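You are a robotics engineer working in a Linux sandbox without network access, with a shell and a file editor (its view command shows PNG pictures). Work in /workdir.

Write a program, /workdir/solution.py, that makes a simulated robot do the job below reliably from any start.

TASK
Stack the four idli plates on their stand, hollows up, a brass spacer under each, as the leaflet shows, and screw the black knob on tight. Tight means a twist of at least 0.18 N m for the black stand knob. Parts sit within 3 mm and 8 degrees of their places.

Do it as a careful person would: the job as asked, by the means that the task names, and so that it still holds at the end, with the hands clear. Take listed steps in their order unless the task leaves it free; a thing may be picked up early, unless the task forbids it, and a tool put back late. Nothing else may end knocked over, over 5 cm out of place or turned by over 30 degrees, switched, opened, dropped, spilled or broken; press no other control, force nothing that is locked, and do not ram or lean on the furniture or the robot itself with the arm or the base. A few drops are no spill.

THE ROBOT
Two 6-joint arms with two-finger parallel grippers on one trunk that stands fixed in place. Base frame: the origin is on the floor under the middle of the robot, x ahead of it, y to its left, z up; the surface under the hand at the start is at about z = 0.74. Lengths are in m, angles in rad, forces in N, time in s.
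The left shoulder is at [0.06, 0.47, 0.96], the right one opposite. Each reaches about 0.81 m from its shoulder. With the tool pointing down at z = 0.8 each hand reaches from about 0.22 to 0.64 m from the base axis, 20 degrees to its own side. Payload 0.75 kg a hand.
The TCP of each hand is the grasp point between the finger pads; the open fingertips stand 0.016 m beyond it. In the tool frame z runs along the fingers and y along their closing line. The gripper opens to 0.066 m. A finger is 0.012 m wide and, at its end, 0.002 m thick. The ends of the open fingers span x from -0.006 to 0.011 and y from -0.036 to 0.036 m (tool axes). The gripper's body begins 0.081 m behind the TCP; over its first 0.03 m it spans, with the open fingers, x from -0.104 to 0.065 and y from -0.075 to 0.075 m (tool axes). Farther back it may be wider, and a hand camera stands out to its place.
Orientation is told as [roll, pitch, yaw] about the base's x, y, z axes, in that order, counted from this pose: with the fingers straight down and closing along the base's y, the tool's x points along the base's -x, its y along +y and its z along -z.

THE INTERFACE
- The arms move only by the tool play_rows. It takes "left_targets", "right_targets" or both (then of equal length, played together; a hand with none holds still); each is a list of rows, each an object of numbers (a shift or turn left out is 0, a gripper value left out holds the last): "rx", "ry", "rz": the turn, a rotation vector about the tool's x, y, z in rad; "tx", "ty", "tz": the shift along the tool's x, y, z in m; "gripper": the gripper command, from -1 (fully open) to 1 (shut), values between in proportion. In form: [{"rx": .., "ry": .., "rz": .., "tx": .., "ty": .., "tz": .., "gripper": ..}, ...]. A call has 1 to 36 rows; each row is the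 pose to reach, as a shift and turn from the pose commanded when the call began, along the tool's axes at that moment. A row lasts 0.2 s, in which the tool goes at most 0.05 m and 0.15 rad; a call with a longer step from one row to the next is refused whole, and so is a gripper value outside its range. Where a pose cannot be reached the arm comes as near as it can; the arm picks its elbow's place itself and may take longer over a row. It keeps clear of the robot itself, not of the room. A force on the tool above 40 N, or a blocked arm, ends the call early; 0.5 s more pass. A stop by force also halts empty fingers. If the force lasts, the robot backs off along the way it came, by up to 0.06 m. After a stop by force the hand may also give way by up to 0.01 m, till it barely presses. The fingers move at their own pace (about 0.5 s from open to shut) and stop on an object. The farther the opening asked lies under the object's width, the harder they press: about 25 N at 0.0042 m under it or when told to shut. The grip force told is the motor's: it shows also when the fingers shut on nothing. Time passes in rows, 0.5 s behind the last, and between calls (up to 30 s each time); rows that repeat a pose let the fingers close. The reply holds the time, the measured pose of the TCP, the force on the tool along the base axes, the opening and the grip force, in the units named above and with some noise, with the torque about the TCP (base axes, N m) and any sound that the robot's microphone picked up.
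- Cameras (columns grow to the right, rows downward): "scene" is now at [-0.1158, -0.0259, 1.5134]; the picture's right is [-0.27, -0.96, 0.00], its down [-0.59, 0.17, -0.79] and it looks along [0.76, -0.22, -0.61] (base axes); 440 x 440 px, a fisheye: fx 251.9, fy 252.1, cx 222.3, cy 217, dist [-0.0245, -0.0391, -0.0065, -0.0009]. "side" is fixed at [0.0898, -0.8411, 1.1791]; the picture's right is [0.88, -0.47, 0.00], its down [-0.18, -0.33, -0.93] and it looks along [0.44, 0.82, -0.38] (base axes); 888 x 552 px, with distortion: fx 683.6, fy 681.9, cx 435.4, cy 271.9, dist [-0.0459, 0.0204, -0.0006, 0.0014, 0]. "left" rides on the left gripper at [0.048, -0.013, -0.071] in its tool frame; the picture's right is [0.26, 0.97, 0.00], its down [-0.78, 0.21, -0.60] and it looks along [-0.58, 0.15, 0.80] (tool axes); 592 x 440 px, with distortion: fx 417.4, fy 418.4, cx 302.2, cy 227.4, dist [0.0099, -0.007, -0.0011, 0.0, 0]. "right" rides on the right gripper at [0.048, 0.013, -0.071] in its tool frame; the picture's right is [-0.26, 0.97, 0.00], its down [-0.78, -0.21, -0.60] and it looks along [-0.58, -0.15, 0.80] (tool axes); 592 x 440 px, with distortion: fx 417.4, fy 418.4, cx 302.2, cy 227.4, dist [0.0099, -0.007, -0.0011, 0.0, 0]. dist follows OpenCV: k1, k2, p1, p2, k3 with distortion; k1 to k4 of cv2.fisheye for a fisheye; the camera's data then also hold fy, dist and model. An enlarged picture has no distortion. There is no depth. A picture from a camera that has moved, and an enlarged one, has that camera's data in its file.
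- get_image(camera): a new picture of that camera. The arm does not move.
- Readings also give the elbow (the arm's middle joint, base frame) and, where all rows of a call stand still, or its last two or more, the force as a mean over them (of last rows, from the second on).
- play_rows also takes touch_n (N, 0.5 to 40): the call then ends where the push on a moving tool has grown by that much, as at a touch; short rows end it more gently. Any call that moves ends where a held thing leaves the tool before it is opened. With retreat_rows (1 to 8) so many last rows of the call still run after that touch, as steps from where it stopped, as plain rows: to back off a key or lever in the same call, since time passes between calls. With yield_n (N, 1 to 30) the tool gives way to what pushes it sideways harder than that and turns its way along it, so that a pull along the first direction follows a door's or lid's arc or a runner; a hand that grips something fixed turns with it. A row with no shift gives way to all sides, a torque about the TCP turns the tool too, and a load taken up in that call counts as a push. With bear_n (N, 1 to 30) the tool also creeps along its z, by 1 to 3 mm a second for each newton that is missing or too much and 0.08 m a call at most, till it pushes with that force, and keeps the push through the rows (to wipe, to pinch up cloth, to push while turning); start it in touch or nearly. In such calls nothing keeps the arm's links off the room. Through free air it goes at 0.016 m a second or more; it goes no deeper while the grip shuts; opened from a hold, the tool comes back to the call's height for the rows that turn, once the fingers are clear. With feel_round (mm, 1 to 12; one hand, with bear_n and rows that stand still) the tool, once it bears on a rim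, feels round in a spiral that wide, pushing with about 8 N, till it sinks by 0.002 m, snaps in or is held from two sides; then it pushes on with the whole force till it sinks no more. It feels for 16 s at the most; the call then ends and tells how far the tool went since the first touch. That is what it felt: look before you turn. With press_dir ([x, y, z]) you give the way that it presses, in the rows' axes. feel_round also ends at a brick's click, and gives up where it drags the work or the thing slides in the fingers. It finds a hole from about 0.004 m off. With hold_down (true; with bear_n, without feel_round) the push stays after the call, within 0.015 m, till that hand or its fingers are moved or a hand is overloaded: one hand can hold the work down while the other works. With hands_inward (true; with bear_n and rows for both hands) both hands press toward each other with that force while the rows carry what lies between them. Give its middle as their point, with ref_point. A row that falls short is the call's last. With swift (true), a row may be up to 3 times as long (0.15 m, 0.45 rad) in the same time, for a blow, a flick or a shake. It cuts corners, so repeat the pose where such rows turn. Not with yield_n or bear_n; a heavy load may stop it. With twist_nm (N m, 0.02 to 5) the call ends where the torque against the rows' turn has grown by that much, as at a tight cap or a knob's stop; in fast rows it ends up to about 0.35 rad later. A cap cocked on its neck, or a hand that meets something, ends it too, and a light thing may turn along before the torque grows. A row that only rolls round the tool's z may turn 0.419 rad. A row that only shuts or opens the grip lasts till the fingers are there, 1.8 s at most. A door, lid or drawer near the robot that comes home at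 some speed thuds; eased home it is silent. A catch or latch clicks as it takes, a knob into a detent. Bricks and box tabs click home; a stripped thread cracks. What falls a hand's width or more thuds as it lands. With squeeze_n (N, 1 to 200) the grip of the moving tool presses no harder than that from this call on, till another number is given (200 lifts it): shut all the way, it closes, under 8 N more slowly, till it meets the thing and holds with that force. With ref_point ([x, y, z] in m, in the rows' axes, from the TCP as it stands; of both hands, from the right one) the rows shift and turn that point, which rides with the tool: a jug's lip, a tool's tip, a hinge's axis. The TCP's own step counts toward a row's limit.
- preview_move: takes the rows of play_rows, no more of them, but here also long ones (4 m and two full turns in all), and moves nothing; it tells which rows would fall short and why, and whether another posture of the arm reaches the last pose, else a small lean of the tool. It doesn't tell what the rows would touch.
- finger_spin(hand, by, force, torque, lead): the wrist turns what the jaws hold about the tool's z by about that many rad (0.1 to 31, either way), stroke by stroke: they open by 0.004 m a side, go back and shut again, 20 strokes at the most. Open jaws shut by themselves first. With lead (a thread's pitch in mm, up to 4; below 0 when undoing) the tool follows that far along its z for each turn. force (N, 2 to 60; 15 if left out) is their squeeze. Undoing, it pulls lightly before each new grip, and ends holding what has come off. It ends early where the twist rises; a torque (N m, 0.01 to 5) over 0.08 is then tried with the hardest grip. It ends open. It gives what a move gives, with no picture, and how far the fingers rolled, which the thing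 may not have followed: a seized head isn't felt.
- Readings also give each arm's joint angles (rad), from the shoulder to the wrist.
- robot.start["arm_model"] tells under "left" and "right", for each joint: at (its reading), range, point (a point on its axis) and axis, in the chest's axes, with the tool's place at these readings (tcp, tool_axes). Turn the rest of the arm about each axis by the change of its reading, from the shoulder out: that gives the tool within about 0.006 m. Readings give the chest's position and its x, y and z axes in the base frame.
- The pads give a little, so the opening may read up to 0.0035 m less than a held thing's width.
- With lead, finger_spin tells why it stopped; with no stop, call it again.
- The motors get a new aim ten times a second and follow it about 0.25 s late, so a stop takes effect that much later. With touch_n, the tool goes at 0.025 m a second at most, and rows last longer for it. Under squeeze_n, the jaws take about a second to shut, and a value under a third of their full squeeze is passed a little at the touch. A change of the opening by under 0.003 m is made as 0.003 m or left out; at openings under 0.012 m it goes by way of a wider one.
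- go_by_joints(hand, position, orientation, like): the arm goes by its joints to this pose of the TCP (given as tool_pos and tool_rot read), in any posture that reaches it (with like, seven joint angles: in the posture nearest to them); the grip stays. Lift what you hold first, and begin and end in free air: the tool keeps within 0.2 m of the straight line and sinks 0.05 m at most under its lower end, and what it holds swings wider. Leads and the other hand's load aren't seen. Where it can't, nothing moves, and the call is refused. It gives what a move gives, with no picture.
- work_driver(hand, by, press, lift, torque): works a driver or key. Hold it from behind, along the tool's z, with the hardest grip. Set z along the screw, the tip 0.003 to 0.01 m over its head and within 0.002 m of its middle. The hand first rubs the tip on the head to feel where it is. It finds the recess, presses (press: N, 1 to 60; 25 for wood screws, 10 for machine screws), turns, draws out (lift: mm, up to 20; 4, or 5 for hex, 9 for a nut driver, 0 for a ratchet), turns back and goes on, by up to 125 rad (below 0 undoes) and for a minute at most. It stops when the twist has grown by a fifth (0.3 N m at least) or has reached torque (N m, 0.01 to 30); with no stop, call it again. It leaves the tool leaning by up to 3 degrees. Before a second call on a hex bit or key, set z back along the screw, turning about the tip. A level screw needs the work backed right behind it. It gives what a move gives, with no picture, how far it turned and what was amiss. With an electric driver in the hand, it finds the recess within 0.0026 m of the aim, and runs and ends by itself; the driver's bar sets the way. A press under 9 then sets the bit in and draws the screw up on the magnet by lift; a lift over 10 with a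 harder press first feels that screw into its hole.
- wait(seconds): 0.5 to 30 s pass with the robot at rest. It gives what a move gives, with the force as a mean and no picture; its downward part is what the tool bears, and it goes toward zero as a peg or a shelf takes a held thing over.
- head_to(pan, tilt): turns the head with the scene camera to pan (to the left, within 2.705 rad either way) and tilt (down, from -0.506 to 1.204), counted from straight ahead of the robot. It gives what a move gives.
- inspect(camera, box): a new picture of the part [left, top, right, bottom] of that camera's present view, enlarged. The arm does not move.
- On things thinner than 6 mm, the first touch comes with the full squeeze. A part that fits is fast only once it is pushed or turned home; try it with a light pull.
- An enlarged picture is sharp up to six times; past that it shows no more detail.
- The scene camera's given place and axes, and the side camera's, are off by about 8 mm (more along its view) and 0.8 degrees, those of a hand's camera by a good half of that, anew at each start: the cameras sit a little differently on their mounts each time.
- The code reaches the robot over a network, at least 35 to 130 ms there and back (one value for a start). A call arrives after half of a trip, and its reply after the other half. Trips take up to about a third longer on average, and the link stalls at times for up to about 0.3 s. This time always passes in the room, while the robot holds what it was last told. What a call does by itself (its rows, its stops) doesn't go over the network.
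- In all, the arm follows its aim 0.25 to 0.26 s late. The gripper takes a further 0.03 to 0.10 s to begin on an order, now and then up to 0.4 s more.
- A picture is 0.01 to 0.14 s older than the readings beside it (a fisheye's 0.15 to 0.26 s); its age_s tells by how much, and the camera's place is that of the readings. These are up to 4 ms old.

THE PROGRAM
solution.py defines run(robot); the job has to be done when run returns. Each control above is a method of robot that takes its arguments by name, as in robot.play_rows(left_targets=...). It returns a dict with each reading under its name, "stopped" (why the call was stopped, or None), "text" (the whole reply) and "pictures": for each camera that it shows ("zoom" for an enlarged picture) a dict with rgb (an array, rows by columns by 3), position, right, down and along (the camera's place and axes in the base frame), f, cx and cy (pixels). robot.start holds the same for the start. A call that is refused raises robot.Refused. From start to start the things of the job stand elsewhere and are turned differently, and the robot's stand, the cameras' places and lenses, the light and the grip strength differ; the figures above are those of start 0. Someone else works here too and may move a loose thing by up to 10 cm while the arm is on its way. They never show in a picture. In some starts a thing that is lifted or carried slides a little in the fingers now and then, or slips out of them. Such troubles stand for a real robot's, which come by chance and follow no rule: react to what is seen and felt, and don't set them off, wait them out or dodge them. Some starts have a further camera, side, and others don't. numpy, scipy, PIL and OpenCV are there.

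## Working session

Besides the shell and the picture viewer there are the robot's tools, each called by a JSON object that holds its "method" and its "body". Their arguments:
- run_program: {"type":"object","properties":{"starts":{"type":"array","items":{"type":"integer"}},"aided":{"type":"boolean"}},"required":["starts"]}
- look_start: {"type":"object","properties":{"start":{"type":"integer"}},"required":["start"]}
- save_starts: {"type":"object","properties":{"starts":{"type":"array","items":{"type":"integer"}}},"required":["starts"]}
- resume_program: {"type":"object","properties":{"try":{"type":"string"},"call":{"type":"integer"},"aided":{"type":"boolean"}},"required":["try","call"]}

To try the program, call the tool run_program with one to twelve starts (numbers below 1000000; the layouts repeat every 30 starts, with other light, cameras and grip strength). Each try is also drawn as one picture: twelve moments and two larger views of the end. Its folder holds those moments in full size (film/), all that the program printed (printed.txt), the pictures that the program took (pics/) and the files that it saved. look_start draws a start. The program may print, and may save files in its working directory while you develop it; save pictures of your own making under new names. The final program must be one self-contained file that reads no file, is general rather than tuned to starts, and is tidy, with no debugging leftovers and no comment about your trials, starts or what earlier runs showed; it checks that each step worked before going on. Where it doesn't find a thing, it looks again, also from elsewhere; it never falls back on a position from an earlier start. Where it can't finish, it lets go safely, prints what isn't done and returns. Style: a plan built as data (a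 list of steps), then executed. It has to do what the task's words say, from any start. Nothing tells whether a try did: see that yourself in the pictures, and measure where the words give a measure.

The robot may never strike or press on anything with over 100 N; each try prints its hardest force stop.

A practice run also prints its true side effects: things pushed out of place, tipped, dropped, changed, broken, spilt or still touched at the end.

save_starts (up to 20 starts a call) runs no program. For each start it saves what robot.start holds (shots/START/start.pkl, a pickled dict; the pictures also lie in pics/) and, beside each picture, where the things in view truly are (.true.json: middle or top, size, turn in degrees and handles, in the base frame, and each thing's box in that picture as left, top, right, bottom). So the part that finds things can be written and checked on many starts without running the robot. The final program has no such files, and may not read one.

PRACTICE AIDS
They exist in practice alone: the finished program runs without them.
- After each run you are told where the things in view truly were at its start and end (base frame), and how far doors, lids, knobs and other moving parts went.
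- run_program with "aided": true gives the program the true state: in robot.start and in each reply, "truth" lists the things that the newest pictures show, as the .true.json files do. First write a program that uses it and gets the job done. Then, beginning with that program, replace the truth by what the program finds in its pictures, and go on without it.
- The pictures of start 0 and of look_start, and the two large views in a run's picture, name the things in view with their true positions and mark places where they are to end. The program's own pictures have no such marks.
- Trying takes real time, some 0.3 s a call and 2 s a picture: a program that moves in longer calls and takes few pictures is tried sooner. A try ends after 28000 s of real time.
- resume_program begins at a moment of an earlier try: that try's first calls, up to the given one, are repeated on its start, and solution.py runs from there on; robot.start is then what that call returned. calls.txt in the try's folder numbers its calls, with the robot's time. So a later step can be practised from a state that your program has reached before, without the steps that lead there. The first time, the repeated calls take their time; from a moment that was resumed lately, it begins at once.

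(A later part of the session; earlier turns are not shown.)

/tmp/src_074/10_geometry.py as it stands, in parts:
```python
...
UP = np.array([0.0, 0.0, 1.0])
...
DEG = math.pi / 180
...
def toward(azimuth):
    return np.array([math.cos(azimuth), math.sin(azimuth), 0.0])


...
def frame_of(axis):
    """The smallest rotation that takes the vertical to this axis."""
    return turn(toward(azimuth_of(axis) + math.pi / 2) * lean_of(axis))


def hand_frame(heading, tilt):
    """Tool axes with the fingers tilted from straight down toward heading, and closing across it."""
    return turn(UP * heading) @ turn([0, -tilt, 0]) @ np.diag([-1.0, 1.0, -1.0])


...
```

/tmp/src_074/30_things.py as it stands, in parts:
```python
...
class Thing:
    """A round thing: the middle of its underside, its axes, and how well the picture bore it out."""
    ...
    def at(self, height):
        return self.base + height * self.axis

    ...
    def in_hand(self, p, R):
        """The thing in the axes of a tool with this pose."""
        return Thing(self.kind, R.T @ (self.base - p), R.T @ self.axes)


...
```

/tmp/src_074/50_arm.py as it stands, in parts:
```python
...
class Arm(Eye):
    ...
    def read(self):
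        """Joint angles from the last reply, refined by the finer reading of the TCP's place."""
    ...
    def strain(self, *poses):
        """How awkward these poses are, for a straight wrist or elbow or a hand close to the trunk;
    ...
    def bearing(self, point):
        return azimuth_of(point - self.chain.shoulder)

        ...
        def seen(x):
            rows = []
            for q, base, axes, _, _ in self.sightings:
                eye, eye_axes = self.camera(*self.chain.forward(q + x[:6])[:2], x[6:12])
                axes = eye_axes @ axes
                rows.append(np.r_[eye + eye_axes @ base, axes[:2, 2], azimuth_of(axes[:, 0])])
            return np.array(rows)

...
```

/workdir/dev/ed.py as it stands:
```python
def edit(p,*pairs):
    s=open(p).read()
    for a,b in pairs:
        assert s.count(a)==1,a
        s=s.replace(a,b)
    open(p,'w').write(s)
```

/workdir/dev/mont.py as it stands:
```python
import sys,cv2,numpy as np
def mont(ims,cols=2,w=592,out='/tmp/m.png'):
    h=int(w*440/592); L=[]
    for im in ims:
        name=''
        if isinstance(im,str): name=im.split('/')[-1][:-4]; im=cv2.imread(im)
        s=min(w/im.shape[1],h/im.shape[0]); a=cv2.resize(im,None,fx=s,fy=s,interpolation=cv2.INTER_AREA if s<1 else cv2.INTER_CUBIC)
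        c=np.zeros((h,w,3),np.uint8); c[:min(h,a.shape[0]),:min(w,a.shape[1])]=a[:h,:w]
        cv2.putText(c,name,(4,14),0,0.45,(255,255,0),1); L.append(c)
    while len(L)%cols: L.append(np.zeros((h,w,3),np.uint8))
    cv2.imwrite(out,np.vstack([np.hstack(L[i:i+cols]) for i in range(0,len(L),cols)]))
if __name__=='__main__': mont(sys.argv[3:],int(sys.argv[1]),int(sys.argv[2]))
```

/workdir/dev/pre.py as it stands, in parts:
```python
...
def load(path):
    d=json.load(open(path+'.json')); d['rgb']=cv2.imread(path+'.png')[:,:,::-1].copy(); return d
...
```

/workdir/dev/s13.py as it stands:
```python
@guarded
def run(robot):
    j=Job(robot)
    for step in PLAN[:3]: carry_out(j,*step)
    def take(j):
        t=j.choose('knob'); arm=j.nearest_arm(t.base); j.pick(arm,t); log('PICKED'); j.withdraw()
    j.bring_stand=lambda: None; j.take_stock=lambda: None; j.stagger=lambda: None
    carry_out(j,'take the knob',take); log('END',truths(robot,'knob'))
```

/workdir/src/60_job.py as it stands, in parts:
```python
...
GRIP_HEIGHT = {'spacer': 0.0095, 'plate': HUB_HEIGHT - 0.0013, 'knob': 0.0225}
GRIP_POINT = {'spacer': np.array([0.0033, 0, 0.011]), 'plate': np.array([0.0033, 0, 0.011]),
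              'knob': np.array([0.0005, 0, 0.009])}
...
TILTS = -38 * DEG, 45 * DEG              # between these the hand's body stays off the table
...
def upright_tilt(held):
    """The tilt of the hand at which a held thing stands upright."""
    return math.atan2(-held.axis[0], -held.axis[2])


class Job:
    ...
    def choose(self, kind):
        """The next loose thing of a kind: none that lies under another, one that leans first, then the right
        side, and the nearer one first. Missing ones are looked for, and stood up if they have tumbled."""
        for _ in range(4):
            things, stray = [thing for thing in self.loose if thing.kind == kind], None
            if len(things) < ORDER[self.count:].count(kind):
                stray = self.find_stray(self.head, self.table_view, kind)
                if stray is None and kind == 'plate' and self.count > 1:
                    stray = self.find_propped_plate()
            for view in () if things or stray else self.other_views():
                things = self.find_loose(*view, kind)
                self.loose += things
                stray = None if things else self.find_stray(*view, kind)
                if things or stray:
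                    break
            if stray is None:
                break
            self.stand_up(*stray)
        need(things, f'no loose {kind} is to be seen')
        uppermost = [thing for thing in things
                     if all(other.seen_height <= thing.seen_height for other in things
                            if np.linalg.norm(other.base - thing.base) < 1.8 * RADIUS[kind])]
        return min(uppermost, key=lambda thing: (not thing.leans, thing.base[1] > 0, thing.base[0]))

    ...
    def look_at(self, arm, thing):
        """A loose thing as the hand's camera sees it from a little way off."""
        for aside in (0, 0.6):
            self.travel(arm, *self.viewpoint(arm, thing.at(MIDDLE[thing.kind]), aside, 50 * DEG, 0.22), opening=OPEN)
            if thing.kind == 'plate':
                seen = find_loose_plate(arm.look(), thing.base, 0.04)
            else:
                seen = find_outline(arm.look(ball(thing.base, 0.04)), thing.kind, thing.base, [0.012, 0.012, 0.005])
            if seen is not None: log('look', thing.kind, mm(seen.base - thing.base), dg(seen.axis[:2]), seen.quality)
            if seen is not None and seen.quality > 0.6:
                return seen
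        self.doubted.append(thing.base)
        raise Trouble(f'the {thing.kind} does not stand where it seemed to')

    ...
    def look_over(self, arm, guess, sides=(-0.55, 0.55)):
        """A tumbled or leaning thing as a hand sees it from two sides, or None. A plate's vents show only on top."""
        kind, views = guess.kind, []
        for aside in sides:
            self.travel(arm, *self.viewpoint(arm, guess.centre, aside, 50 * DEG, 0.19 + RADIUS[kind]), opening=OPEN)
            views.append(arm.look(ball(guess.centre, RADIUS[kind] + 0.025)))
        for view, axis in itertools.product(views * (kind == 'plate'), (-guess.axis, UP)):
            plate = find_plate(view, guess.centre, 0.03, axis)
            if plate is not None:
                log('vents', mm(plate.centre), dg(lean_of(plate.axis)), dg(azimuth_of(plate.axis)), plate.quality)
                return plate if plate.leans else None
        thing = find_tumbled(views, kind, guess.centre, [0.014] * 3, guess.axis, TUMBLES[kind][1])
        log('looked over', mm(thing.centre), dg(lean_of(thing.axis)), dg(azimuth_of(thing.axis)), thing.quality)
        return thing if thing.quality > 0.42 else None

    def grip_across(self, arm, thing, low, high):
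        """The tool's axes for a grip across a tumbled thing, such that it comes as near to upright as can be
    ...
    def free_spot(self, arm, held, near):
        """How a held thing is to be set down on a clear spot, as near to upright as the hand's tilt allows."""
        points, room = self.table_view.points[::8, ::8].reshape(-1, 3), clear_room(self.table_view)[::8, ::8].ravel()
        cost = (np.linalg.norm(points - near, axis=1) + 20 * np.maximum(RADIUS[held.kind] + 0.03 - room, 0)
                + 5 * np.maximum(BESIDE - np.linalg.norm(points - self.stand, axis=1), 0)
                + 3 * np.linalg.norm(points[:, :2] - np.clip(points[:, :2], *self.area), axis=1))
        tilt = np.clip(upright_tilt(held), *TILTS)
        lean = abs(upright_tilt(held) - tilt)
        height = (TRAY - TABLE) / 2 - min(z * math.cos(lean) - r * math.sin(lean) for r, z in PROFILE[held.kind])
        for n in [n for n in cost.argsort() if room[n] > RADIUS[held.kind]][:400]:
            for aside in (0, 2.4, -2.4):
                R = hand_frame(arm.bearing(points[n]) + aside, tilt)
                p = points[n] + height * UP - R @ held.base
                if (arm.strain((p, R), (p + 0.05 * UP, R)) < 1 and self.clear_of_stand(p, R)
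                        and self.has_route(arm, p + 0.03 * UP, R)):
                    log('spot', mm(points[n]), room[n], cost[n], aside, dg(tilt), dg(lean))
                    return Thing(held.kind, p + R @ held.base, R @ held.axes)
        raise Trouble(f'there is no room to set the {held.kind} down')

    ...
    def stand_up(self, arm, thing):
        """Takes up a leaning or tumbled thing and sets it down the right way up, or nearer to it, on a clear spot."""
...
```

```bash
cd /workdir && cat src/50_arm.py; cat dev/pre.py; cat dev/dbg.py; cat dev/full.py
```

```text
# ---------------------------------------------------------------- the arms

SIDES = ('left', 'right')
JOINTS = [0, 1, 3, 4, 5, 6]
OPEN = 0.066
WRIST = 0.2                              # from the wrist's middle to the TCP
SLACK = np.array([0.003, 0.010, 0.0045, 0.0035, 0.0035, 0.003])     # friction's dead band in each joint
HAND = np.array([[x, y, z] for y in (-0.075, 0, 0.075) for x, z in ((-0.035, -0.081), (0.035, -0.081))]
                + [[-0.104, y, -0.096] for y in (-0.021, 0.021)] + [[0.07, y, -0.07] for y in (-0.03, 0.03)]
                + [[x, y, z] for x in (-0.03, 0.03) for y in (-0.03, 0.03) for z in (-0.14, -0.2)])
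TRUNK_FRONT, TRUNK_TOP = 0.18, 0.85      # the robot lets no point of a hand come both nearer and lower than this
CAMERA_PLACE = {'left': np.array([0.0484, -0.01285, -0.0706]), 'right': np.array([0.0484, 0.01285, -0.0706])}
CAMERA_AXES = {'left': turn([-0.54376, -0.41816, 1.26407]), 'right': turn([-0.44824, -0.58211, 1.75944])}


class Chain:
    """An arm's kinematics, from the model that the robot tells."""

    def __init__(self, start, side):
        model = start['arm_model'][side]
        chest, chest_axes = np.array(start['chest position']), np.array(start['chest axes']).T
        self.at = np.array(model['at'])[JOINTS]
        self.range = np.array(model['range'])[JOINTS]
        self.points = np.array(model['point'])[JOINTS] @ chest_axes.T + chest
        self.axes = np.array([unit(chest_axes @ model['axis'][j]) for j in JOINTS])
        self.tcp = chest_axes @ model['tcp'] + chest
        self.tool = Rotation.from_matrix(chest_axes @ np.array(model['tool_axes']).T).as_matrix()
        self.shoulder = self.points[1]
        self.sign = np.sign(self.axes[0, 2])
        self.reach = sum(np.linalg.norm(self.points[a] - self.points[b]) for a, b in ((1, 2), (2, 4)))

    def forward(self, q):
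        """The tool's place and axes, and each joint's point and axis."""
        R, t = np.eye(3), np.zeros(3)
        points, axes = [], []
        for point, axis, angle in zip(self.points, self.axes, q - self.at):
            points.append(R @ point + t)
            axes.append(R @ axis)
            step = turn(axis * angle)
            t, R = t + R @ (point - step @ point), R @ step
        return R @ self.tcp + t, R @ self.tool, np.array(points), np.array(axes)

    def error(self, q, p, R):
        """How far a pose lies from that of q, and the Jacobian at q."""
        here, axes_here, points, axes = self.forward(q)
        return np.r_[p - here, turn_of(R @ axes_here.T)], np.vstack([np.cross(axes, here - points).T, axes.T])

    def inverse(self, p, R, seed=None):
        """Joint angles for a pose, or None."""
        if np.linalg.norm(p - WRIST * R[:, 2] - self.shoulder) > self.reach - 0.003:
            return None
        if seed is None:
            bearing = azimuth_of(p - WRIST * R[:, 2] - self.shoulder)
            seed = [self.sign * bearing, 0.2, 1.7, 0, 1.2, self.sign * wrap(bearing - heading_of(R))]
        q = np.array(seed, float)
        for _ in range(40):
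            e, J = self.error(q, p, R)
            if np.abs(e).max() < 2e-5:
                return q
            step = np.linalg.solve(J.T @ J + 1e-5 * np.eye(6), J.T @ e)
            q = np.clip(q + step * min(1, 0.4 / np.abs(step).max()), self.range[:, 0] + 0.08, self.range[:, 1] - 0.08)
        return None


class Arm(Eye):
    """One arm with its camera. Poses are true ones: the motors' readings with the offsets that
    the arm has learned from its own pictures."""

    def __init__(self, body, side):
        self.body, self.side = body, side
        self.chain = Chain(body.now, side)
        self.offsets, self.mount, self.finger_mount = np.zeros(6), np.zeros(6), np.zeros(6)
        self.lag = np.zeros(6)           # how far the command is reckoned to lie ahead of the motors
        self.sightings = []
        self.held, self.origin = None, None      # the held thing in tool axes, and as it stood before
        self.lens = View(body.now['pictures'][side])
        self.read()

    def read(self):
        """Joint angles from the last reply, refined by the finer reading of the TCP's place."""
        now = self.body.now
        q = np.array(now[self.side + '_joint angles'])[JOINTS]
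        R = Rotation.from_euler('xyz', now[self.side + '_tool_rot']).as_matrix() @ hand_frame(0, 0)
        e, J = self.chain.error(q, np.array(now[self.side + '_tool_pos']), R)
        weight = np.array([4, 4, 4, 0.6, 0.6, 0.6]) ** 2
        self.q = q + np.linalg.solve(J.T @ (weight[:, None] * J) + 0.3 * np.eye(6), J.T @ (weight * e))
        self.opening, self.squeeze = now[self.side + '_gripper_width'], now[self.side + '_gripper_force']
        self.push = now[self.side + '_force'][2]

    def pose(self, q=None):
        return self.chain.forward((self.q if q is None else q) + self.offsets)[:2]

    def joints_for(self, p, R, seed=None):
        q = self.chain.inverse(p, R, None if seed is None else seed + self.offsets)
        return None if q is None else q - self.offsets

    def strain(self, *poses):
        """How awkward these poses are, for a straight wrist or elbow or a hand close to the trunk;
        endless if one is out of reach."""
        joints = [self.joints_for(*pose) for pose in poses]
        if any(q is None or q[2] < 0.35 for q in joints):
            return math.inf
        x, _, z = np.vstack([p + HAND @ R.T for p, R, *_ in map(self.chain.forward, joints)]).T
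        cramped = max(np.minimum(TRUNK_FRONT - x, TRUNK_TOP - z).max(), 0)
        return 1000 * cramped + sum(15 * max(0.4 - q[4], 0) + 3 * max(0.9 - q[2], 0) for q in joints)

    def bearing(self, point):
        return azimuth_of(point - self.chain.shoulder)

    def camera(self, p, R, mount=None):
        mount = self.mount if mount is None else mount
        return p + R @ (CAMERA_PLACE[self.side] + mount[:3]), R @ turn(mount[3:]) @ CAMERA_AXES[self.side]

    def viewpoint(self, target, azimuth, elevation, distance):
        """The tool pose from which the camera looks at target along azimuth, down by elevation."""
        along = CAMERA_AXES[self.side][:, 2]
        tilt = math.acos(math.sin(elevation) / math.hypot(along[0], along[2])) - math.atan2(-along[0], along[2])
        R = hand_frame(azimuth - azimuth_of(hand_frame(0, tilt) @ along), tilt)
        return target - distance * R @ along - R @ CAMERA_PLACE[self.side], R

    def look(self, points=None):
        """A picture, enlarged to what holds the points if any are given."""
        p, R = self.pose()
        self.lens.pos, self.lens.R = self.camera(p, R)
        view = self.body.picture(self.side, None if points is None else self.lens.box_round(points))
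        view.pos, view.R = self.lens.pos, self.lens.R
        view.hands = [(*arm.pose(), arm.opening) for arm in self.body.arms.values()]
        return view

    # Learning the offsets

    def note_fingers(self, view):
        pose = view.pos, view.R, view.hands
        view.pos, view.R, view.hands = CAMERA_PLACE[self.side], CAMERA_AXES[self.side], []
        mount = find_mount(view, self.opening)
        view.pos, view.R, view.hands = pose
        return mount

    def note_plate(self, view, plate, name, height):
        """Keeps a sighting of a plate that lies level at this height; name ties sightings of one plate together."""
        self.sightings.append((self.q, view.R.T @ (plate.base - view.pos), view.R.T @ plate.axes, name, height))

    def learn(self):
        """Fits the joints' and the camera's offsets so that all sightings agree."""
        names = sorted({s[3] for s in self.sightings})

        def seen(x):
            rows = []
            for q, base, axes, _, _ in self.sightings:
                eye, eye_axes = self.camera(*self.chain.forward(q + x[:6])[:2], x[6:12])
                axes = eye_axes @ axes
                rows.append(np.r_[eye + eye_axes @ base, axes[:2, 2], azimuth_of(axes[:, 0])])
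            return np.array(rows)

        def residual(x):
            rows, out = seen(x), []
            for name in names:
                mine = [i for i, s in enumerate(self.sightings) if s[3] == name]
                group = rows[mine]
                group[:, 5] = wrap(group[:, 5] - group[0, 5], THIRD)
                mean = group.mean(0)
                out.append(((group - mean) / [4e-4, 4e-4, 4e-4, 0.002, 0.002, 0.003]).ravel())
                out.append([(mean[2] - self.sightings[mine[0]][4]) / 5e-4, mean[3] / 0.002, mean[4] / 0.002])
            return np.concatenate(out)

        prior = np.r_[self.offsets[0], np.zeros(5), self.finger_mount]
        spread = [1e-4, 0.01, 0.01, 0.045, 0.03, 0.04, 3e-4, 3e-4, 4e-4, 0.003, 0.003, 0.003]
        x, r = robust_fit(residual, np.r_[self.offsets, self.mount], prior, spread, 7)
        self.offsets, self.mount = x[:6], x[6:]
        return np.median(np.abs(r))

    # Moving

    def track(self, waypoints, step=0.035, spin=0.13):
        """Joint angles, one set a row, along straight lines through the waypoints (place, axes)."""
        q, path = self.q, []
        p0, R0 = self.pose()
        for p1, R1 in waypoints:
            aside = [wrap(heading_of(R) - self.bearing(p)) for p, R in ((p0, R0), (p1, R1))]
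            swing = aside[1] - aside[0] + wrap(self.bearing(p1) - self.bearing(p0))
            rest = turn_of(turn(-UP * swing) @ R1 @ R0.T)
            n = max(1, math.ceil(np.linalg.norm(p1 - p0) / step), math.ceil(math.hypot(swing, np.linalg.norm(rest)) / spin))
            for s in np.arange(1, n + 1) / n:
                q = self.joints_for(p0 + s * (p1 - p0), turn(UP * swing * s) @ turn(rest * s) @ R0, q)
                if q is None:
                    raise Trouble(f'the {self.side} arm cannot reach {np.round(p1, 3)}')
                path.append(q)
            p0, R0 = p1, R1
        return path

    def rows(self, path):
        """Rows for play_rows; each joint is aimed beyond its goal by its dead band."""
        start = self.q + self.lag
        aims, last, lag = [start], self.q, self.lag
        for q in path:
            lag = np.clip(lag + 2 * (q - last), -SLACK, SLACK)
            aims.append(q + lag)
            last = q
        poses = [self.chain.forward(start)[:2]]
        for a, b in zip(aims, aims[1:]):
            (p0, R0), (p1, R1) = poses[-1], self.chain.forward(b)[:2]
            n = 1 + int(max(np.linalg.norm(p1 - p0) / 0.048, np.linalg.norm(turn_of(R0.T @ R1)) / 0.145))
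            poses += [self.chain.forward(a + (b - a) * (i + 1) / n)[:2] for i in range(n)]
        return poses, aims[-1]

    def go(self, *waypoints, step=0.035, opening=None, hold=0, **options):
        path = self.track(waypoints, step)
        return self.body.play({self: path + path[-1:] * hold}, opening, **options)

    def within_reach(self, p, R):
        """This place, drawn in toward the shoulder as far as the reach needs."""
        inward = unit(flat(self.chain.shoulder - p))
        return next((p + d * inward for d in np.arange(0, 0.2, 0.005)
                     if np.linalg.norm(p + d * inward - WRIST * R[:, 2] - self.chain.shoulder) < self.chain.reach - 0.015), p)

    def raised(self, p, R, height):
        """This pose at another height, drawn in and turned toward straight down as far as the joints need."""
        upright = turn_of(hand_frame(heading_of(R), 0) @ R.T)
        for share in (0, 0.25, 0.5, 0.75, 1):
            S = turn(share * upright) @ R
            place = self.within_reach(np.r_[p[:2], height], S)
            q = self.joints_for(place, S)
            if q is not None and q[4] < self.chain.range[4, 1] - 0.2:
                break
        return place, S

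    def over(self, p, R, height):
        """Waypoints up to a height, across at it, and down to a pose."""
        return [self.raised(*pose, height) for pose in (self.pose(), (p, R)) if pose[0][2] < height] + [(p, R)]

    def nudge(self, point, shift, R):
        """Shifts a point of the tool a little, with the joints that answer best, and turns the tool toward R."""
        p, now = self.pose()
        J = self.chain.error(self.q + self.offsets, p, now)[1]
        J[:3] += np.cross(J[3:].T, now @ point).T
        weight = 1 / np.array([3e-4, 3e-4, 6e-4, 0.015, 0.015, 0.015])
        A, e = weight[:, None] * J, weight * np.r_[shift, turn_of(R @ now.T)]
        step = np.linalg.solve(A.T @ A + np.diag((0.3 * SLACK / SLACK.min() ** 2) ** 2 * 0.1), A.T @ e)
        return self.body.play({self: [self.q + step]})

    def point(self, point):
        p, R = self.pose()
        return p + R @ point

    def settle(self, point, target, R, across, upright, tries=12):
        """Nudges until a point of the tool lies at target, within so much across and upright,
        or the tool bears on something."""
        for _ in range(tries):
            miss = target - self.point(point)
            if math.hypot(*miss[:2]) < across and abs(miss[2]) < upright or miss[2] < 0 and self.push > 12:
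                break
            self.nudge(point, 0.8 * miss * [1, 1, abs(miss[2]) > 0.5 * upright], R)
        return target - self.point(point)

    def swing(self, centre, angle, **options):
        """Turns the tool about the vertical through centre, by this angle or as far as the joints allow.
        Returns how far it meant to turn, and why it was stopped."""
        p, R = self.pose()
        path, tilted = [self.q], R[2, 2] > -0.998
        count = math.ceil(abs(angle) / 0.1)
        for n in range(count):
            S = turn(UP * angle * (n + 1) / count)
            q = self.joints_for(centre + S @ (p - centre), S @ R, path[-1])
            if q is None or abs(q[5]) > max(2.7, abs(self.q[5])) or tilted and q[2] < min(0.6, path[-1][2]):
                break
            path.append(q)
        angle *= (len(path) - 1) / count
        if tilted or len(path) == 1:
            return angle, self.body.play({self: path[1:] or path}, **options)
        count = math.ceil(abs(angle) / 0.3)
        rows = [{'rz': -angle * (n + 1) / count} for n in range(count)]
        return angle, self.body.rows({self.side + '_targets': rows}, **options)

    def pressing(self, force):
        """Options for play_rows that make the tool press straight down."""
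        return {'bear_n': force, 'press_dir': (-self.pose()[1][2]).tolist()}

    def twist(self):
        """The torque about the vertical that the wrist's last joint bears."""
        along = self.chain.forward(self.q)[1][:, 2]
        return float(np.array(self.body.now[self.side + '_torque']) @ along / along[2])

    def stay(self, rows, opening=None, **options):
        return self.body.play({self: [self.q] * rows}, opening, **options)


class Body:
    """The robot: its last readings, its arms, and the calls that move them."""

    def __init__(self, robot):
        self.robot, self.now = robot, robot.start
        self.arms = {side: Arm(self, side) for side in SIDES}

    def call(self, name, **arguments):
        try:
            self.now = getattr(self.robot, name)(**arguments)
        except self.robot.Refused as refusal:
            raise Trouble(f'{name} was refused: {refusal}')
        for arm in self.arms.values():
            arm.read()
        return self.now

    def picture(self, camera, box=None):
        if box is None:
            return View(self.robot.get_image(camera=camera)['pictures'][camera])
        return View(self.robot.inspect(camera=camera, box=box)['pictures']['zoom'])

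    def rows(self, targets, **options):
        """Plays rows. Only a stop on the twist that was asked for is in order; it is returned."""
        stopped = self.call('play_rows', **targets, **options)['stopped']
        if stopped:
            for side in SIDES:
                self.arms[side].lag *= side + '_targets' not in targets
            if 'twist_nm' not in options or 'torque' not in stopped:
                raise Trouble(stopped)
        return stopped

    def play(self, paths, opening=None, **options):
        """Plays joint paths on one arm or both. Returns why it was stopped, or None."""
        plans = {arm: arm.rows(path) for arm, path in paths.items()}
        short = {arm: np.abs(np.array(path) - arm.q).max() < 0.03 for arm, path in paths.items()}
        count = max(len(poses) for poses, _ in plans.values()) - 1
        for first in range(0, count, 36):
            targets = {}
            for arm, (poses, _) in plans.items():
                poses = poses + poses[-1:] * (count + 1 - len(poses))
                p0, R0 = poses[first]
                rows = [dict(zip(('tx', 'ty', 'tz', 'rx', 'ry', 'rz'), map(float, np.r_[R0.T @ (p - p0), turn_of(R0.T @ R)])))
                        for p, R in poses[first + 1:first + 37]]
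                if opening is not None:
                    rows[0]['gripper'] = float(np.clip(1 - 2 * opening / OPEN, -1, 1))
                targets[arm.side + '_targets'] = rows
            if self.rows(targets, **options):
                return self.now['stopped']
        for arm, (_, aim) in plans.items():
            arm.lag = np.clip(aim - (arm.q if short[arm] else paths[arm][-1]), -SLACK, SLACK)
        return None


import sys,json,glob,os
for f in sorted(glob.glob('/workdir/src/*.py')): exec(open(f).read())
exec(open('/workdir/dev/dbg.py').read())
sys.path.insert(0,'/workdir/dev')
from mont import mont
def load(path):
    d=json.load(open(path+'.json')); d['rgb']=cv2.imread(path+'.png')[:,:,::-1].copy(); return d
def recs(run,tag=None):
    out=[]
    for f in sorted(glob.glob(f'/workdir/runs/{run}*/rec.pkl')):
        for d in pickle.load(open(f,'rb')):
            if tag is None or d['tag']==tag: d['run']=f.split('/')[-2]; out.append(d)
    return out
def V(d):
    p=dict(d['view'])
    if 'png' in p: p['rgb']=cv2.imdecode(p['png'],1)
    v=View(p); v.hands=d['hands']; return v
def bgr(v): return np.clip(v.rgb if hasattr(v,'rgb') else v,0,255).astype(np.uint8)[:,:,::-1].copy()
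def draw(im,uv,col=(0,255,0),r=1,k=1):
    for u in np.reshape(uv,(-1,2)):
        if np.all(np.abs(u)<5000): cv2.circle(im,(int(round(((u[0]+0.5)*k-0.5)*16)),int(round(((u[1]+0.5)*k-0.5)*16))),int(r*16),col,-1,cv2.LINE_AA,4)
def counts(run):
    out=[]
    for l in open(f'/workdir/runs/{run}/log.txt'):
        if '=====' in l:
            w=l.split(); c=None
            if w[2]=='put': c=2*(int(w[4])-1)+(w[3]=='plate')
            if w[2]=='set': c=8
            if w[2]=='bring': c=0
            if c is not None: out.append((int(w[0]),c))
    return out
def count_at(d): return ([0]+[c for k,c in counts(d['run']) if k<d['call']])[-1]

def show(v,t,half=0.035,text=''):
    P=t.at(HEIGHT[t.kind]/2); uv=v.project(P); r=half*v.pixels_per_metre(P); k=200/r
    im=(255*(bgr(v)/255)**0.7).astype(np.uint8); M=np.float32([[k,0,200-uv[0]*k],[0,k,200-uv[1]*k]]); im=cv2.warpAffine(im,M,(540,400))
    draw(im,(v.project(tumbled_edges(v,t)[:,:3])-uv)*k+200,r=1.8); cv2.putText(im,text,(5,20),0,0.6,(255,255,0),2); return im
import pickle, time, sys, traceback
np.set_printoptions(precision=4, suppress=True, linewidth=200, legacy='1.25')
def truth(d,name): return [t for t in d['truth'] if name in t['name']]
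REC=[]; LOG=[]; CALLS=[0]
def rec(tag,view=None,**k):
    d=dict(tag=tag,call=CALLS[0],**k)
    if view is not None:
        d['view']=dict(png=cv2.imencode('.png',view.rgb.astype(np.uint8))[1],position=view.pos,right=view.R[:,0],down=view.R[:,1],along=view.R[:,2],f=view.f[0],fy=view.f[1],cx=view.c[0],cy=view.c[1],dist=view.dist,model='fisheye' if view.fisheye else 'radial'); d['hands']=view.hands
    REC.append(d)
def dump():
    pickle.dump(REC,open('rec.pkl','wb')); open('log.txt','w').write('\n'.join(LOG)+'\n')
def mm(v): return np.round(np.asarray(v)*1e3,1)
def dg(v): return np.round(np.degrees(v),2)
def log(*a): LOG.append(f'{CALLS[0]} '+' '.join(f'{x:.4g}' if isinstance(x,float) else str(x) for x in a))
def _wrap_look(cls):
    old=cls.look
    def look(self,points=None):
        v=old(self,points); f=sys._getframe(1)
        loc={k:(dict(kind=x.kind,base=x.base.copy(),axes=x.axes.copy()) if isinstance(x,Thing) else x) for k,x in f.f_locals.items() if isinstance(x,(Thing,float,str)) or (isinstance(x,np.ndarray) and x.size<10)}
        rec(f.f_code.co_name,v,side=getattr(self,'side','head'),loc=loc,zoom=points is not None); return v
    cls.look=look
_wrap_look(Arm); _wrap_look(Head)
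def _wrap_count(name):
    old=getattr(Body,name)
    def f(self,*a,**k):
        CALLS[0]+=1; r=old(self,*a,**k)
        if name=='call' and r['stopped']: log('STOPPED',r['stopped'])
        return r
    setattr(Body,name,f)
_wrap_count('call'); _wrap_count('picture')
def guarded(f):
    def run(robot):
        try: f(robot)
        except Exception: log(traceback.format_exc()); print(traceback.format_exc()[-300:])
        finally: dump()
    return run
def save(j,name):
    r=j.body.robot; j.body.robot=None; top=getattr(j,'top',None); now=j.body.now; j.body.now={k:v for k,v in now.items() if k!='pictures'}
    def plain(o,seen):
        if isinstance(o,itertools.cycle): return ("val",None)
        if id(o) in seen: return ('ref',id(o))
        if type(o).__name__ in ('Job','Body','Arm','Head','Chain','View','Thing'):
            seen.add(id(o)); return ('obj',id(o),type(o).__name__,{k:plain(v.astype(np.uint8) if k=='rgb' else v,seen) for k,v in o.__dict__.items() if k not in ('tones','grey') and not (k=='points' and type(o).__name__=='View')})
        if isinstance(o,list): return ('list',[plain(v,seen) for v in o])
        if isinstance(o,tuple): return ('tuple',[plain(v,seen) for v in o])
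        if isinstance(o,dict): return ('dict',[(plain(k,seen),plain(v,seen)) for k,v in o.items()])
        return ('val',o)
    pickle.dump(plain(j,set()),open(f'state_{CALLS[0]:04d}_{name}.pkl','wb')); j.body.robot=r; j.body.now=now; open('log.txt','w').write('\n'.join(LOG)+'\n')
def restore(path,robot):
    objs={}
    def back(t):
        if t[0]=='ref': return objs[t[1]]
        if t[0]=='obj':
            o=objs[t[1]]=object.__new__(globals()[t[2]]); o.__dict__.update({k:back(v) for k,v in t[3].items()})
            if t[2]=='View':
                o.rgb=o.rgb.astype(np.float32); o.tones=np.log(o.rgb+40); o.grey=np.log(o.rgb.mean(2)+40)
                if hasattr(o,'seen'): o.points=mosaic([o]).points
            return o
        if t[0]=='list': return [back(v) for v in t[1]]
        if t[0]=='tuple': return tuple(back(v) for v in t[1])
        if t[0]=='dict': return {back(k):back(v) for k,v in t[1]}
        return t[1]
    j=back(pickle.load(open(path,'rb'))); j.body.robot=robot; j.body.now=robot.start; [a.read() for a in j.arms]; CALLS[0]=int(path.split('state_')[1][:4]); return j
def truths(robot,*names,camera='scene'):
    r=robot.get_image(camera=camera); CALLS[0]+=1; T=r.get('truth',[]); T=T if isinstance(T,list) else T['things']
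    return [(t['name'][-6:],t['centre'],t['tilt'],t['yaw']) for t in T if any(n in t['name'] for n in names)]
def fix(j):
    if getattr(j,'area',None) is None: j.area=[np.array([0.29,-0.43]),np.array([0.55,0.32])]
    j.feel=itertools.cycle(FEEL); j.__dict__.setdefault('pan',0.0); j.__dict__.setdefault('missed',[]); j.__dict__.setdefault('rise',0.0); j.__dict__.setdefault('doubted',[])
    for t in j.loose: t.tumbled=False
    return j
def topple(j,arm,thing,place,aside=0.0,t0=-36,t1=47,drop=0.003,floor=TRAY):
    """practice only: takes an upright thing and lays it down on its side"""
    seen=j.look_at(arm,thing)
    def best(P,t,a0): return min((hand_frame(arm.bearing(P)+a,t*DEG) for a in np.arange(-2.6,2.6,0.2)),key=lambda R:arm.strain((P+0.015*UP,R),(P+0.07*UP,R))+0.3*abs(wrap(heading_of(R)-arm.bearing(P)-a0))+400*j.crowding(Thing('spacer',P),P+0.015*UP,R))
    R=best(seen.base,t0,0)
    j.lift(arm,j.grasp(arm,seen,R))
    S=best(np.r_[place[:2],floor+drop],t1,aside)
    c=arm.held.centre; p=np.r_[place[:2],floor+RADIUS[thing.kind]+drop]-S@c
    j.travel(arm,p+0.04*UP,S); arm.go((p,S),step=0.005); arm.settle(c,p+S@c,S,0.002,0.002,4)
    j.let_go(arm,TRAY+0.09); j.park()
_carry=carry_out
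def verdict(j):
    r=j.body.robot.get_image(camera='scene'); CALLS[0]+=1; T=r.get('truth',[]); T=T if isinstance(T,list) else T['things']
    P=sorted([t for t in T if 'plate' in t['name']],key=lambda t:t['centre'][2])
    log('VERDICT',[t['centre'][2] for t in P],'stagger',[round((b['yaw']-a['yaw'])%120-60) for a,b in zip(P,P[1:])],[(t['centre'][2],t['yaw']) for t in T if 'knob' in t['name'] or 'foot' in t['name']],'top',P[-1]['yaw'] if P else None)
def carry_out(job,text,*a):
    log('=====',text,job.body.now['time']); ok=_carry(job,text,*a)
    if text.startswith('set the knob') or text.startswith('take the hands'): verdict(job)
    if ok and not text.startswith('stagger'): save(job,str([s[0] for s in PLAN].index(text)+1) if text!='let go' else 'x')
    return ok
run=guarded(run)
```

```bash
cd /workdir && for s in 59 89 119 149 179; do echo == $s; grep -E "looked over|across|spot|TROUBLE|PICKED|look knob|END" runs/076_start$s/log.txt | cut -c1-170; done
```

```text
== 59
59 look knob [ 15.  -12.6 -15.2] [-0.01 -0.01] 0.5312
61 look knob [ 10.7 -11.9  -2.8] [-0.01  0.01] 0.1562
61 TROUBLE take the knob the knob does not stand where it seemed to 
94 looked over [ 521.5 -569.2  755.2] 179.6 150.3 0.5553543
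94 across 18.13 45 22.42
100 spot [ 510. -460.  740.] 0.040716242 0.4107 0 -38 96.09
138 looked over [ 494.9 -454.4  759.7] 95.96 -176.2 0.48523894
138 across 8.786 10.42 1.7
144 spot [ 580. -470.  740.] 0.03625 0.4938 2.4 -38 47.2
169 look knob [-6.9 -2.7 -0.7] [ 0.01 -0.03] 0.2188
171 look knob [ -0.1  -4.4 -11.2] [-0.02  0.01] 0.1875
171 TROUBLE take the knob the knob does not stand where it seemed to 
204 looked over [ 587.4 -478.6  758. ] 67.76 -41.21 0.3579049
275 TROUBLE take the knob no loose knob is to be seen 
308 looked over [ 586.7 -478.1  757.7] 76.91 -34.99 0.34369415
377 TROUBLE take the knob no loose knob is to be seen 
410 looked over [ 586.4 -477.6  758.7] 78.36 -37.08 0.3567384
477 TROUBLE take the knob no loose knob is to be seen 
510 looked over [ 586.9 -478.3  757.7] 76.91 -34.99 0.3454799
581 TROUBLE take the knob no loose knob is to be seen 
614 looked over [ 587.4 -478.6  758.2] 67.76 -41.21 0.360996
687 TROUBLE take the knob no loose knob is to be seen 
720 looked over [ 586.5 -478.1  758. ] 73.56 -37.6 0.34428272
789 TROUBLE take the knob no loose knob is to be seen 
822 looked over [ 587.4 -478.6  758. ] 67.77 -41.19 0.36319846
893 TROUBLE take the knob no loose knob is to be seen 
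926 looked over [ 586.7 -478.6  757.2] 79.4 -34.77 0.34308207
995 TROUBLE take the knob no loose knob is to be seen 
996 END [('d knob', [0.588, -0.477, 0.758], 64, 36.0)]
== 89
54 look knob [ 15.3 -12.5 -17. ] [ 0.03 -0.02] 0.5625
56 look knob [ 12.5 -12.3  -5.9] [-0.01 -0.02] 0.1406
56 TROUBLE take the knob the knob does not stand where it seemed to 
89 looked over [ 522.3 -569.4  755.5] 180 83.79 0.571978
89 across 18.2 45 -24.08
99 spot [ 450. -570.  740.] 0.05125 0.1336 0 -38 96.88
138 looked over [ 435.8 -567.4  757. ] 96.55 161.8 0.63200843
138 across 8.951 10.42 -3.54
147 spot [ 370. -560.  740.] 0.046097722 0.1077 0 -38 48.75
186 looked over [ 345.6 -556.2  756.7] 96.07 168.9 0.6226133
186 across 10.04 3.5 5.39
193 spot [ 430. -570.  740.] 0.049999997 0.1287 0 -38 54.25
231 looked over [ 406.  -571.3  756.7] 96.74 164.4 0.6156663
231 across 9.823 10.42 0.7
238 spot [ 340. -560.  740.] 0.0475 0.115 0 -38 48.3
267 TROUBLE take the knob no loose knob is to be seen 
300 looked over [ 317.7 -551.8  756.7] 95.94 160.9 0.61546516
300 across 10.77 3.5 -1.4
310 spot [ 400. -560.  740.] 0.044999998 0.1144 0 -38 54.38
335 look knob [ 4.  -4.8 -5.5] [-0.1   0.05] 0.3438
337 look knob [ 5.5 -5.8 -6.3] [-0.04  0.03] 0.4844
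337 TROUBLE take the knob the knob does not stand where it seemed to 
370 looked over [ 390.6 -554.   754.5] 63.61 160.4 0.71352744
370 across 4.351 3.5 -5.16
376 spot [ 470. -570.  740.] 0.04875 0.1239 0 -38 22.32
414 looked over [ 444.8 -563.2  756.7] 94.87 164.5 0.58410096
414 across 8.598 10.42 -1.83
420 spot [ 370. -560.  740.] 0.046097722 0.1161 0 -38 46.45
446 look knob [ 3.4 -4.8 -5.8] [-0.08  0.02] 0.3906
448 look knob [ 2.4 -6.2 -3.5] [-0.  0.] 0.5
448 TROUBLE take the knob the knob does not stand where it seemed to 
481 looked over [ 356.8 -556.2  755.2] 64.73 163.3 0.714311
481 across 4.504 3.5 -0.53
488 spot [ 440. -570.  740.] 0.0525 0.1271 0 -38 23.26
514 look knob [ 3.1 -2.4 -2.6] [-0.02  0.01] 0.9531
523 PICKED
532 END [('d knob', [0.445, -0.57, 0.754], 0, 137.0)]
== 119
54 look knob [ 15.3 -12.5 -17.1] [ 0.04 -0.03] 0.4844
56 look knob [ 11.3 -12.1  -4.5] [-0.    0.01] 0.1875
56 TROUBLE take the knob the knob does not stand where it seemed to 
89 looked over [ 522.2 -568.8  754.5] 180 83.79 0.5850899
89 across 18.2 45 -24.16
96 spot [ 450. -570.  740.] 0.0525 0.1099 0 -38 96.96
135 looked over [ 433.4 -568.7  756.7] 96.82 164 0.6500317
135 across 9.076 10.42 -1.19
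145 spot [ 360. -560.  740.] 0.04625 0.09221 0 -38 48.65
185 looked over [ 334.6 -557.5  757.2] 95.73 167.2 0.62040424
185 across 10.24 3.5 4.63
191 spot [ 420. -570.  740.] 0.051310938 0.1064 0 -38 54.39
229 looked over [ 399.2 -559.2  756.7] 95.22 159.6 0.6222928
229 across 9.865 10.42 -5.5
239 spot [ 330. -560.  740.] 0.0475 0.0869 0 -38 46.7
268 TROUBLE take the knob no loose knob is to be seen 
301 looked over [ 305.8 -551.1  757. ] 97.72 163.6 0.57070833
301 across 11.41 3.5 1.72
303 TROUBLE take the knob the knob is not before the fingers 
337 looked over [ 331.1 -610.9  756.8] 95.71 35.37 0.6601386
337 across 3.804 38 65.26
344 spot [ 390. -560.  740.] 0.044999998 0.1141 2.4 45 12.64
369 look knob [ 3.1 -1.9 -2.5] [-0.  0.] 0.9531
377 PICKED
385 END [('d knob', [0.391, -0.559, 0.754], 0, 77.0)]
== 149
90 look knob [ 13.7 -13.2 -13.1] [ 0.02 -0.01] 0.5156
92 look knob [  8.  -13.7   1.7] [-0.    0.01] 0.1562
92 TROUBLE take the knob the knob does not stand where it seemed to 
125 looked over [ 523.2 -567.8  754.5] 179 66.77 0.5570903
125 across 18.21 45.01 -31.26
135 spot [ 510. -460.  740.] 0.04155192 0.4384 0 -38 96.62
173 looked over [ 495.3 -455.   761. ] 95.14 -177.6 0.50361145
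173 across 8.631 10.42 0.4
187 spot [ 450. -310.  740.] 0.02795085 0.5168 0 -38 47.04
225 looked over [ 426.3 -315.6  761.2] 97.1 -153.6 0.5918011
225 across 16.13 10.42 3.43
231 spot [ 310. -170.  740.] 0.0475 0.4215 0 -38 48.63
269 looked over [ 300.3 -181.5  754.7] 63.1 -127.7 0.7231964
269 across 3.342 10.42 2.03
281 spot [ 300. -110.  740.] 0.044999998 0.4035 0 -38 14.78
304 TROUBLE take the knob no loose knob is to be seen 
324 look knob [ 2.1 -1.3 -3.7] [-0.   -0.02] 0.7656
332 PICKED
340 END [('d knob', [0.299, -0.109, 0.754], 0, -98.0)]
== 179
72 looked over [ 524.  -569.   754.3] 179 66.77 0.6013795
72 across 18.2 45.01 -31.15
78 spot [ 510. -460.  740.] 0.040253103 0.4532 0 -38 96.67
118 looked over [ 496.9 -459.3  760.5] 95.23 -174.6 0.51324975
118 across 8.672 17.33 3.87
124 spot [ 450. -310.  740.] 0.030052036 0.4786 0 -38 39.65
162 looked over [ 430.  -318.7  760. ] 95.24 -151.6 0.5468139
162 across 16.18 10.42 5.96
168 spot [ 310. -170.  740.] 0.04625 0.4141 0 -38 46.75
206 looked over [ 292.5 -187.   755.8] 95.03 -128 0.6314952
206 across 9.366 10.42 1.38
212 spot [ 300. -120.  740.] 0.044999998 0.3742 0 -38 46.71
239 TROUBLE take the knob no loose knob is to be seen 
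272 looked over [ 291.9 -129.2  753.8] 67.08 -123.5 0.7162704
272 across 3.736 10.42 0.71
280 spot [310.  40. 740.] 0.046266887 0.3386 -2.4 -38 18.82
305 look knob [ 2.9 -0.5 -5.1] [0.01 0.  ] 0.8438
311 PICKED
319 END [('d knob', [0.308, 0.04, 0.754], 0, 112.0)]
```

```bash
cd /workdir && ls runs/076_start89 shots | head -30; cat > /tmp/t_spot.py <<'E'
exec(open('/workdir/dev/pre.py').read())
import glob
st=pickle.load(open(sorted(glob.glob('/workdir/shots/*/start.pkl'))[0],'rb'))
class Rb:
    start=st
    class Refused(Exception): pass
j=Job(Rb()); j.stand=np.array([0.42,0.2,0.74])
arm=j.arms[1]
for x,y in [(0.3,-0.15),(0.33,-0.55),(0.45,-0.57),(0.51,-0.46),(0.58,-0.47),(0.45,-0.3),(0.55,-0.25)]:
  P=np.array([x,y,0.755])
  for tilt in (-38,45):
    row=[]
    for aside in (0,1.57,-1.57,2.0,-2.0,1.2,-1.2,2.4,-2.4):
        R=hand_frame(arm.bearing(P)+aside,tilt*DEG); p=P-R@GRIP_POINT['knob']
        s=arm.strain((p,R),(p+0.05*UP,R))
        if s>=1: row.append('    -   '); continue
        az=arm.bearing(P)+aside+(math.pi if tilt<0 else 0)
        axis=toward(az)*math.sin(96*DEG)+UP*math.cos(96*DEG)
        t=Thing('knob',P-0.0145*axis,frame_of(axis),tumbled=True)
        try:
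            S=j.grip_across(arm,t,*TILTS); pp=t.at(GRIP_HEIGHT['knob'])-S@GRIP_POINT['knob']
            w=upright_tilt(t.in_hand(pp,S)); e=np.clip(w,*TILTS)
            row.append(f'{aside:+.1f}:{abs(w-e)/DEG:3.0f}')
        except Trouble: row.append('   inf  ')
    print((x,y),tilt,' '.join(row))
E
python3 /tmp/t_spot.py
```

```text
runs/076_start89:
calls.txt
film
film.png
log.txt
pics
printed.txt
rec.pkl
solution.py

shots:
0
1
10
11
12
13
14
15
16
17
18
19
2
3
4
5
6
7
8
(0.3, -0.15) -38 +0.0: 48     -    -1.6: 20     -    -2.0: 13 +1.2: 13 -1.2: 20     -    -2.4: 13
(0.3, -0.15) 45     -    +1.6: 20 -1.6: 13 +2.0: 20 -2.0: 13 +1.2: 13     -    +2.4: 20 -2.4: 13
(0.33, -0.55) -38 +0.0: 55 +1.6: 13 -1.6: 13 +2.0: 13 -2.0: 13 +1.2: 13 -1.2: 13 +2.4: 13 -2.4: 13
(0.33, -0.55) 45     -    +1.6: 13 -1.6: 13 +2.0: 13 -2.0: 13 +1.2: 13 -1.2: 13 +2.4: 13 -2.4: 13
(0.45, -0.57) -38 +0.0: 48 +1.6: 13 -1.6: 13 +2.0: 13 -2.0: 13 +1.2: 13 -1.2: 13 +2.4: 13 -2.4: 13
(0.45, -0.57) 45     -    +1.6: 13 -1.6: 13 +2.0: 13 -2.0: 13 +1.2: 13 -1.2: 13 +2.4: 13 -2.4: 13
(0.51, -0.46) -38     -    +1.6: 13 -1.6: 13 +2.0: 13 -2.0: 13 +1.2: 13 -1.2: 13 +2.4: 13 -2.4: 13
(0.51, -0.46) 45     -    +1.6: 13 -1.6: 13 +2.0: 13 -2.0: 13 +1.2: 13 -1.2: 13 +2.4: 13 -2.4: 13
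(0.58, -0.47) -38     -    +1.6: 13 -1.6: 13 +2.0: 20 -2.0: 20     -        -    +2.4: 34 -2.4: 34
(0.58, -0.47) 45     -    +1.6: 13 -1.6: 13     -        -    +1.2: 20 -1.2: 20     -        -   
(0.45, -0.3) -38 +0.0: 48 +1.6: 13 -1.6: 13 +2.0: 13 -2.0: 13 +1.2: 13 -1.2: 13 +2.4: 13 -2.4: 13
(0.45, -0.3) 45     -    +1.6: 13 -1.6: 13 +2.0: 13 -2.0: 13 +1.2: 13 -1.2: 13 +2.4: 13 -2.4: 13
(0.55, -0.25) -38     -    +1.6: 13 -1.6: 13 +2.0: 27 -2.0: 27     -        -    +2.4: 41 -2.4: 41
(0.55, -0.25) 45     -    +1.6: 13 -1.6: 13     -        -    +1.2: 27 -1.2: 27     -        -   
```

```bash
cd /workdir && python3 - <<'E'
import glob,re,numpy as np
for kind in ('knob','spacer'):
    R=[]
    for f in glob.glob('runs/0[4-7]*/log.txt'):
        for l in open(f):
            m=re.match(r'\d+ look '+kind+r' \[([^\]]*)\] \[[^\]]*\] (\S+)',l)
            if m: R.append([*map(float,m[1].split()),float(m[2])])
    R=np.array(R); g=R[R[:,3]>0.6]
    print(kind,len(R),len(g),np.percentile(g[:,2],[0,1,5,50,95,99,100]), np.sort(g[:,3])[:6])
    print(g[np.abs(g[:,2])>6])
E
```

```text
knob 82 68 [-5.1   -4.162 -3.2    0.5    1.765  2.032  2.3  ] [0.75   0.75   0.7656 0.7656 0.7812 0.7969]
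[]
spacer 317 315 [-5.    -4.8   -1.6   -0.1    1.1    1.586  1.7  ] [0.837  0.8913 0.8913 0.8913 0.9022 0.9022]
[]
```

```bash
cd /workdir && python3 - <<'E'
import sys; sys.path.insert(0,'dev')
from ed import edit
edit('src/60_job.py',
("""        for _ in range(4):
            things, stray = [thing""","""        for regrips in range(5):
            things, stray = [thing"""),
("""            if stray is None:
                break
            self.stand_up(*stray)""","""            if stray is None or regrips == 4:
                break
            self.stand_up(*stray)"""),
("""            if seen is not None and seen.quality > 0.6:
                return seen""","""            if seen is not None and seen.quality > 0.6 and (thing.kind == 'plate' or abs(seen.base[2] - thing.base[2]) < 0.009):
                return seen"""),
("""        return thing if thing.quality > 0.42 else None""","""        return thing if thing.quality > (0.3 if kind == 'knob' else 0.42) else None"""),
("""as near to upright as the hand's tilt allows.\"\"\"
""","""as near to upright as the hand's tilt allows.
        What will stay lying is laid crosswise to the arm, where the next grip can tilt fully both ways.\"\"\"
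"""),
("""            for aside in (0, 2.4, -2.4):
                R = hand_frame(arm.bearing(points[n]) + aside, tilt)""","""            for aside in (0, 2.4, -2.4) if lean < 20 * DEG else (1.57, -1.57):
                R = hand_frame(arm.bearing(points[n]) + aside, tilt)"""),
)
E
diff /tmp/src_074/60_job.py src/60_job.py; dev/build.sh dev/s13.py
```

```text
172c172
<         for _ in range(4):
---
>         for regrips in range(5):
184c184
<             if stray is None:
---
>             if stray is None or regrips == 4:
399c399
<             if seen is not None and seen.quality > 0.6:
---
>             if seen is not None and seen.quality > 0.6 and (thing.kind == 'plate' or abs(seen.base[2] - thing.base[2]) < 0.009):
707c707
<         return thing if thing.quality > 0.42 else None
---
>         return thing if thing.quality > (0.3 if kind == 'knob' else 0.42) else None
729c729,730
<         """How a held thing is to be set down on a clear spot, as near to upright as the hand's tilt allows."""
---
>         """How a held thing is to be set down on a clear spot, as near to upright as the hand's tilt allows.
>         What will stay lying is laid crosswise to the arm, where the next grip can tilt fully both ways."""
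738c739
<             for aside in (0, 2.4, -2.4):
---
>             for aside in (0, 2.4, -2.4) if lean < 20 * DEG else (1.57, -1.57):
786c787,788
<             self.lift(arm, self.grasp(arm, thing, R, unit(UP - R[:, 2])))
---
>             off_table = 0.0055 * max(-thing.axis[2], 0) * (thing.kind == 'knob')      # a knob on its head is gripped higher
>             self.lift(arm, self.grasp(arm, thing, R, unit(UP - R[:, 2]), off_table))
859c861
< ATTEMPTS = 7
---
> ATTEMPTS = 10
```

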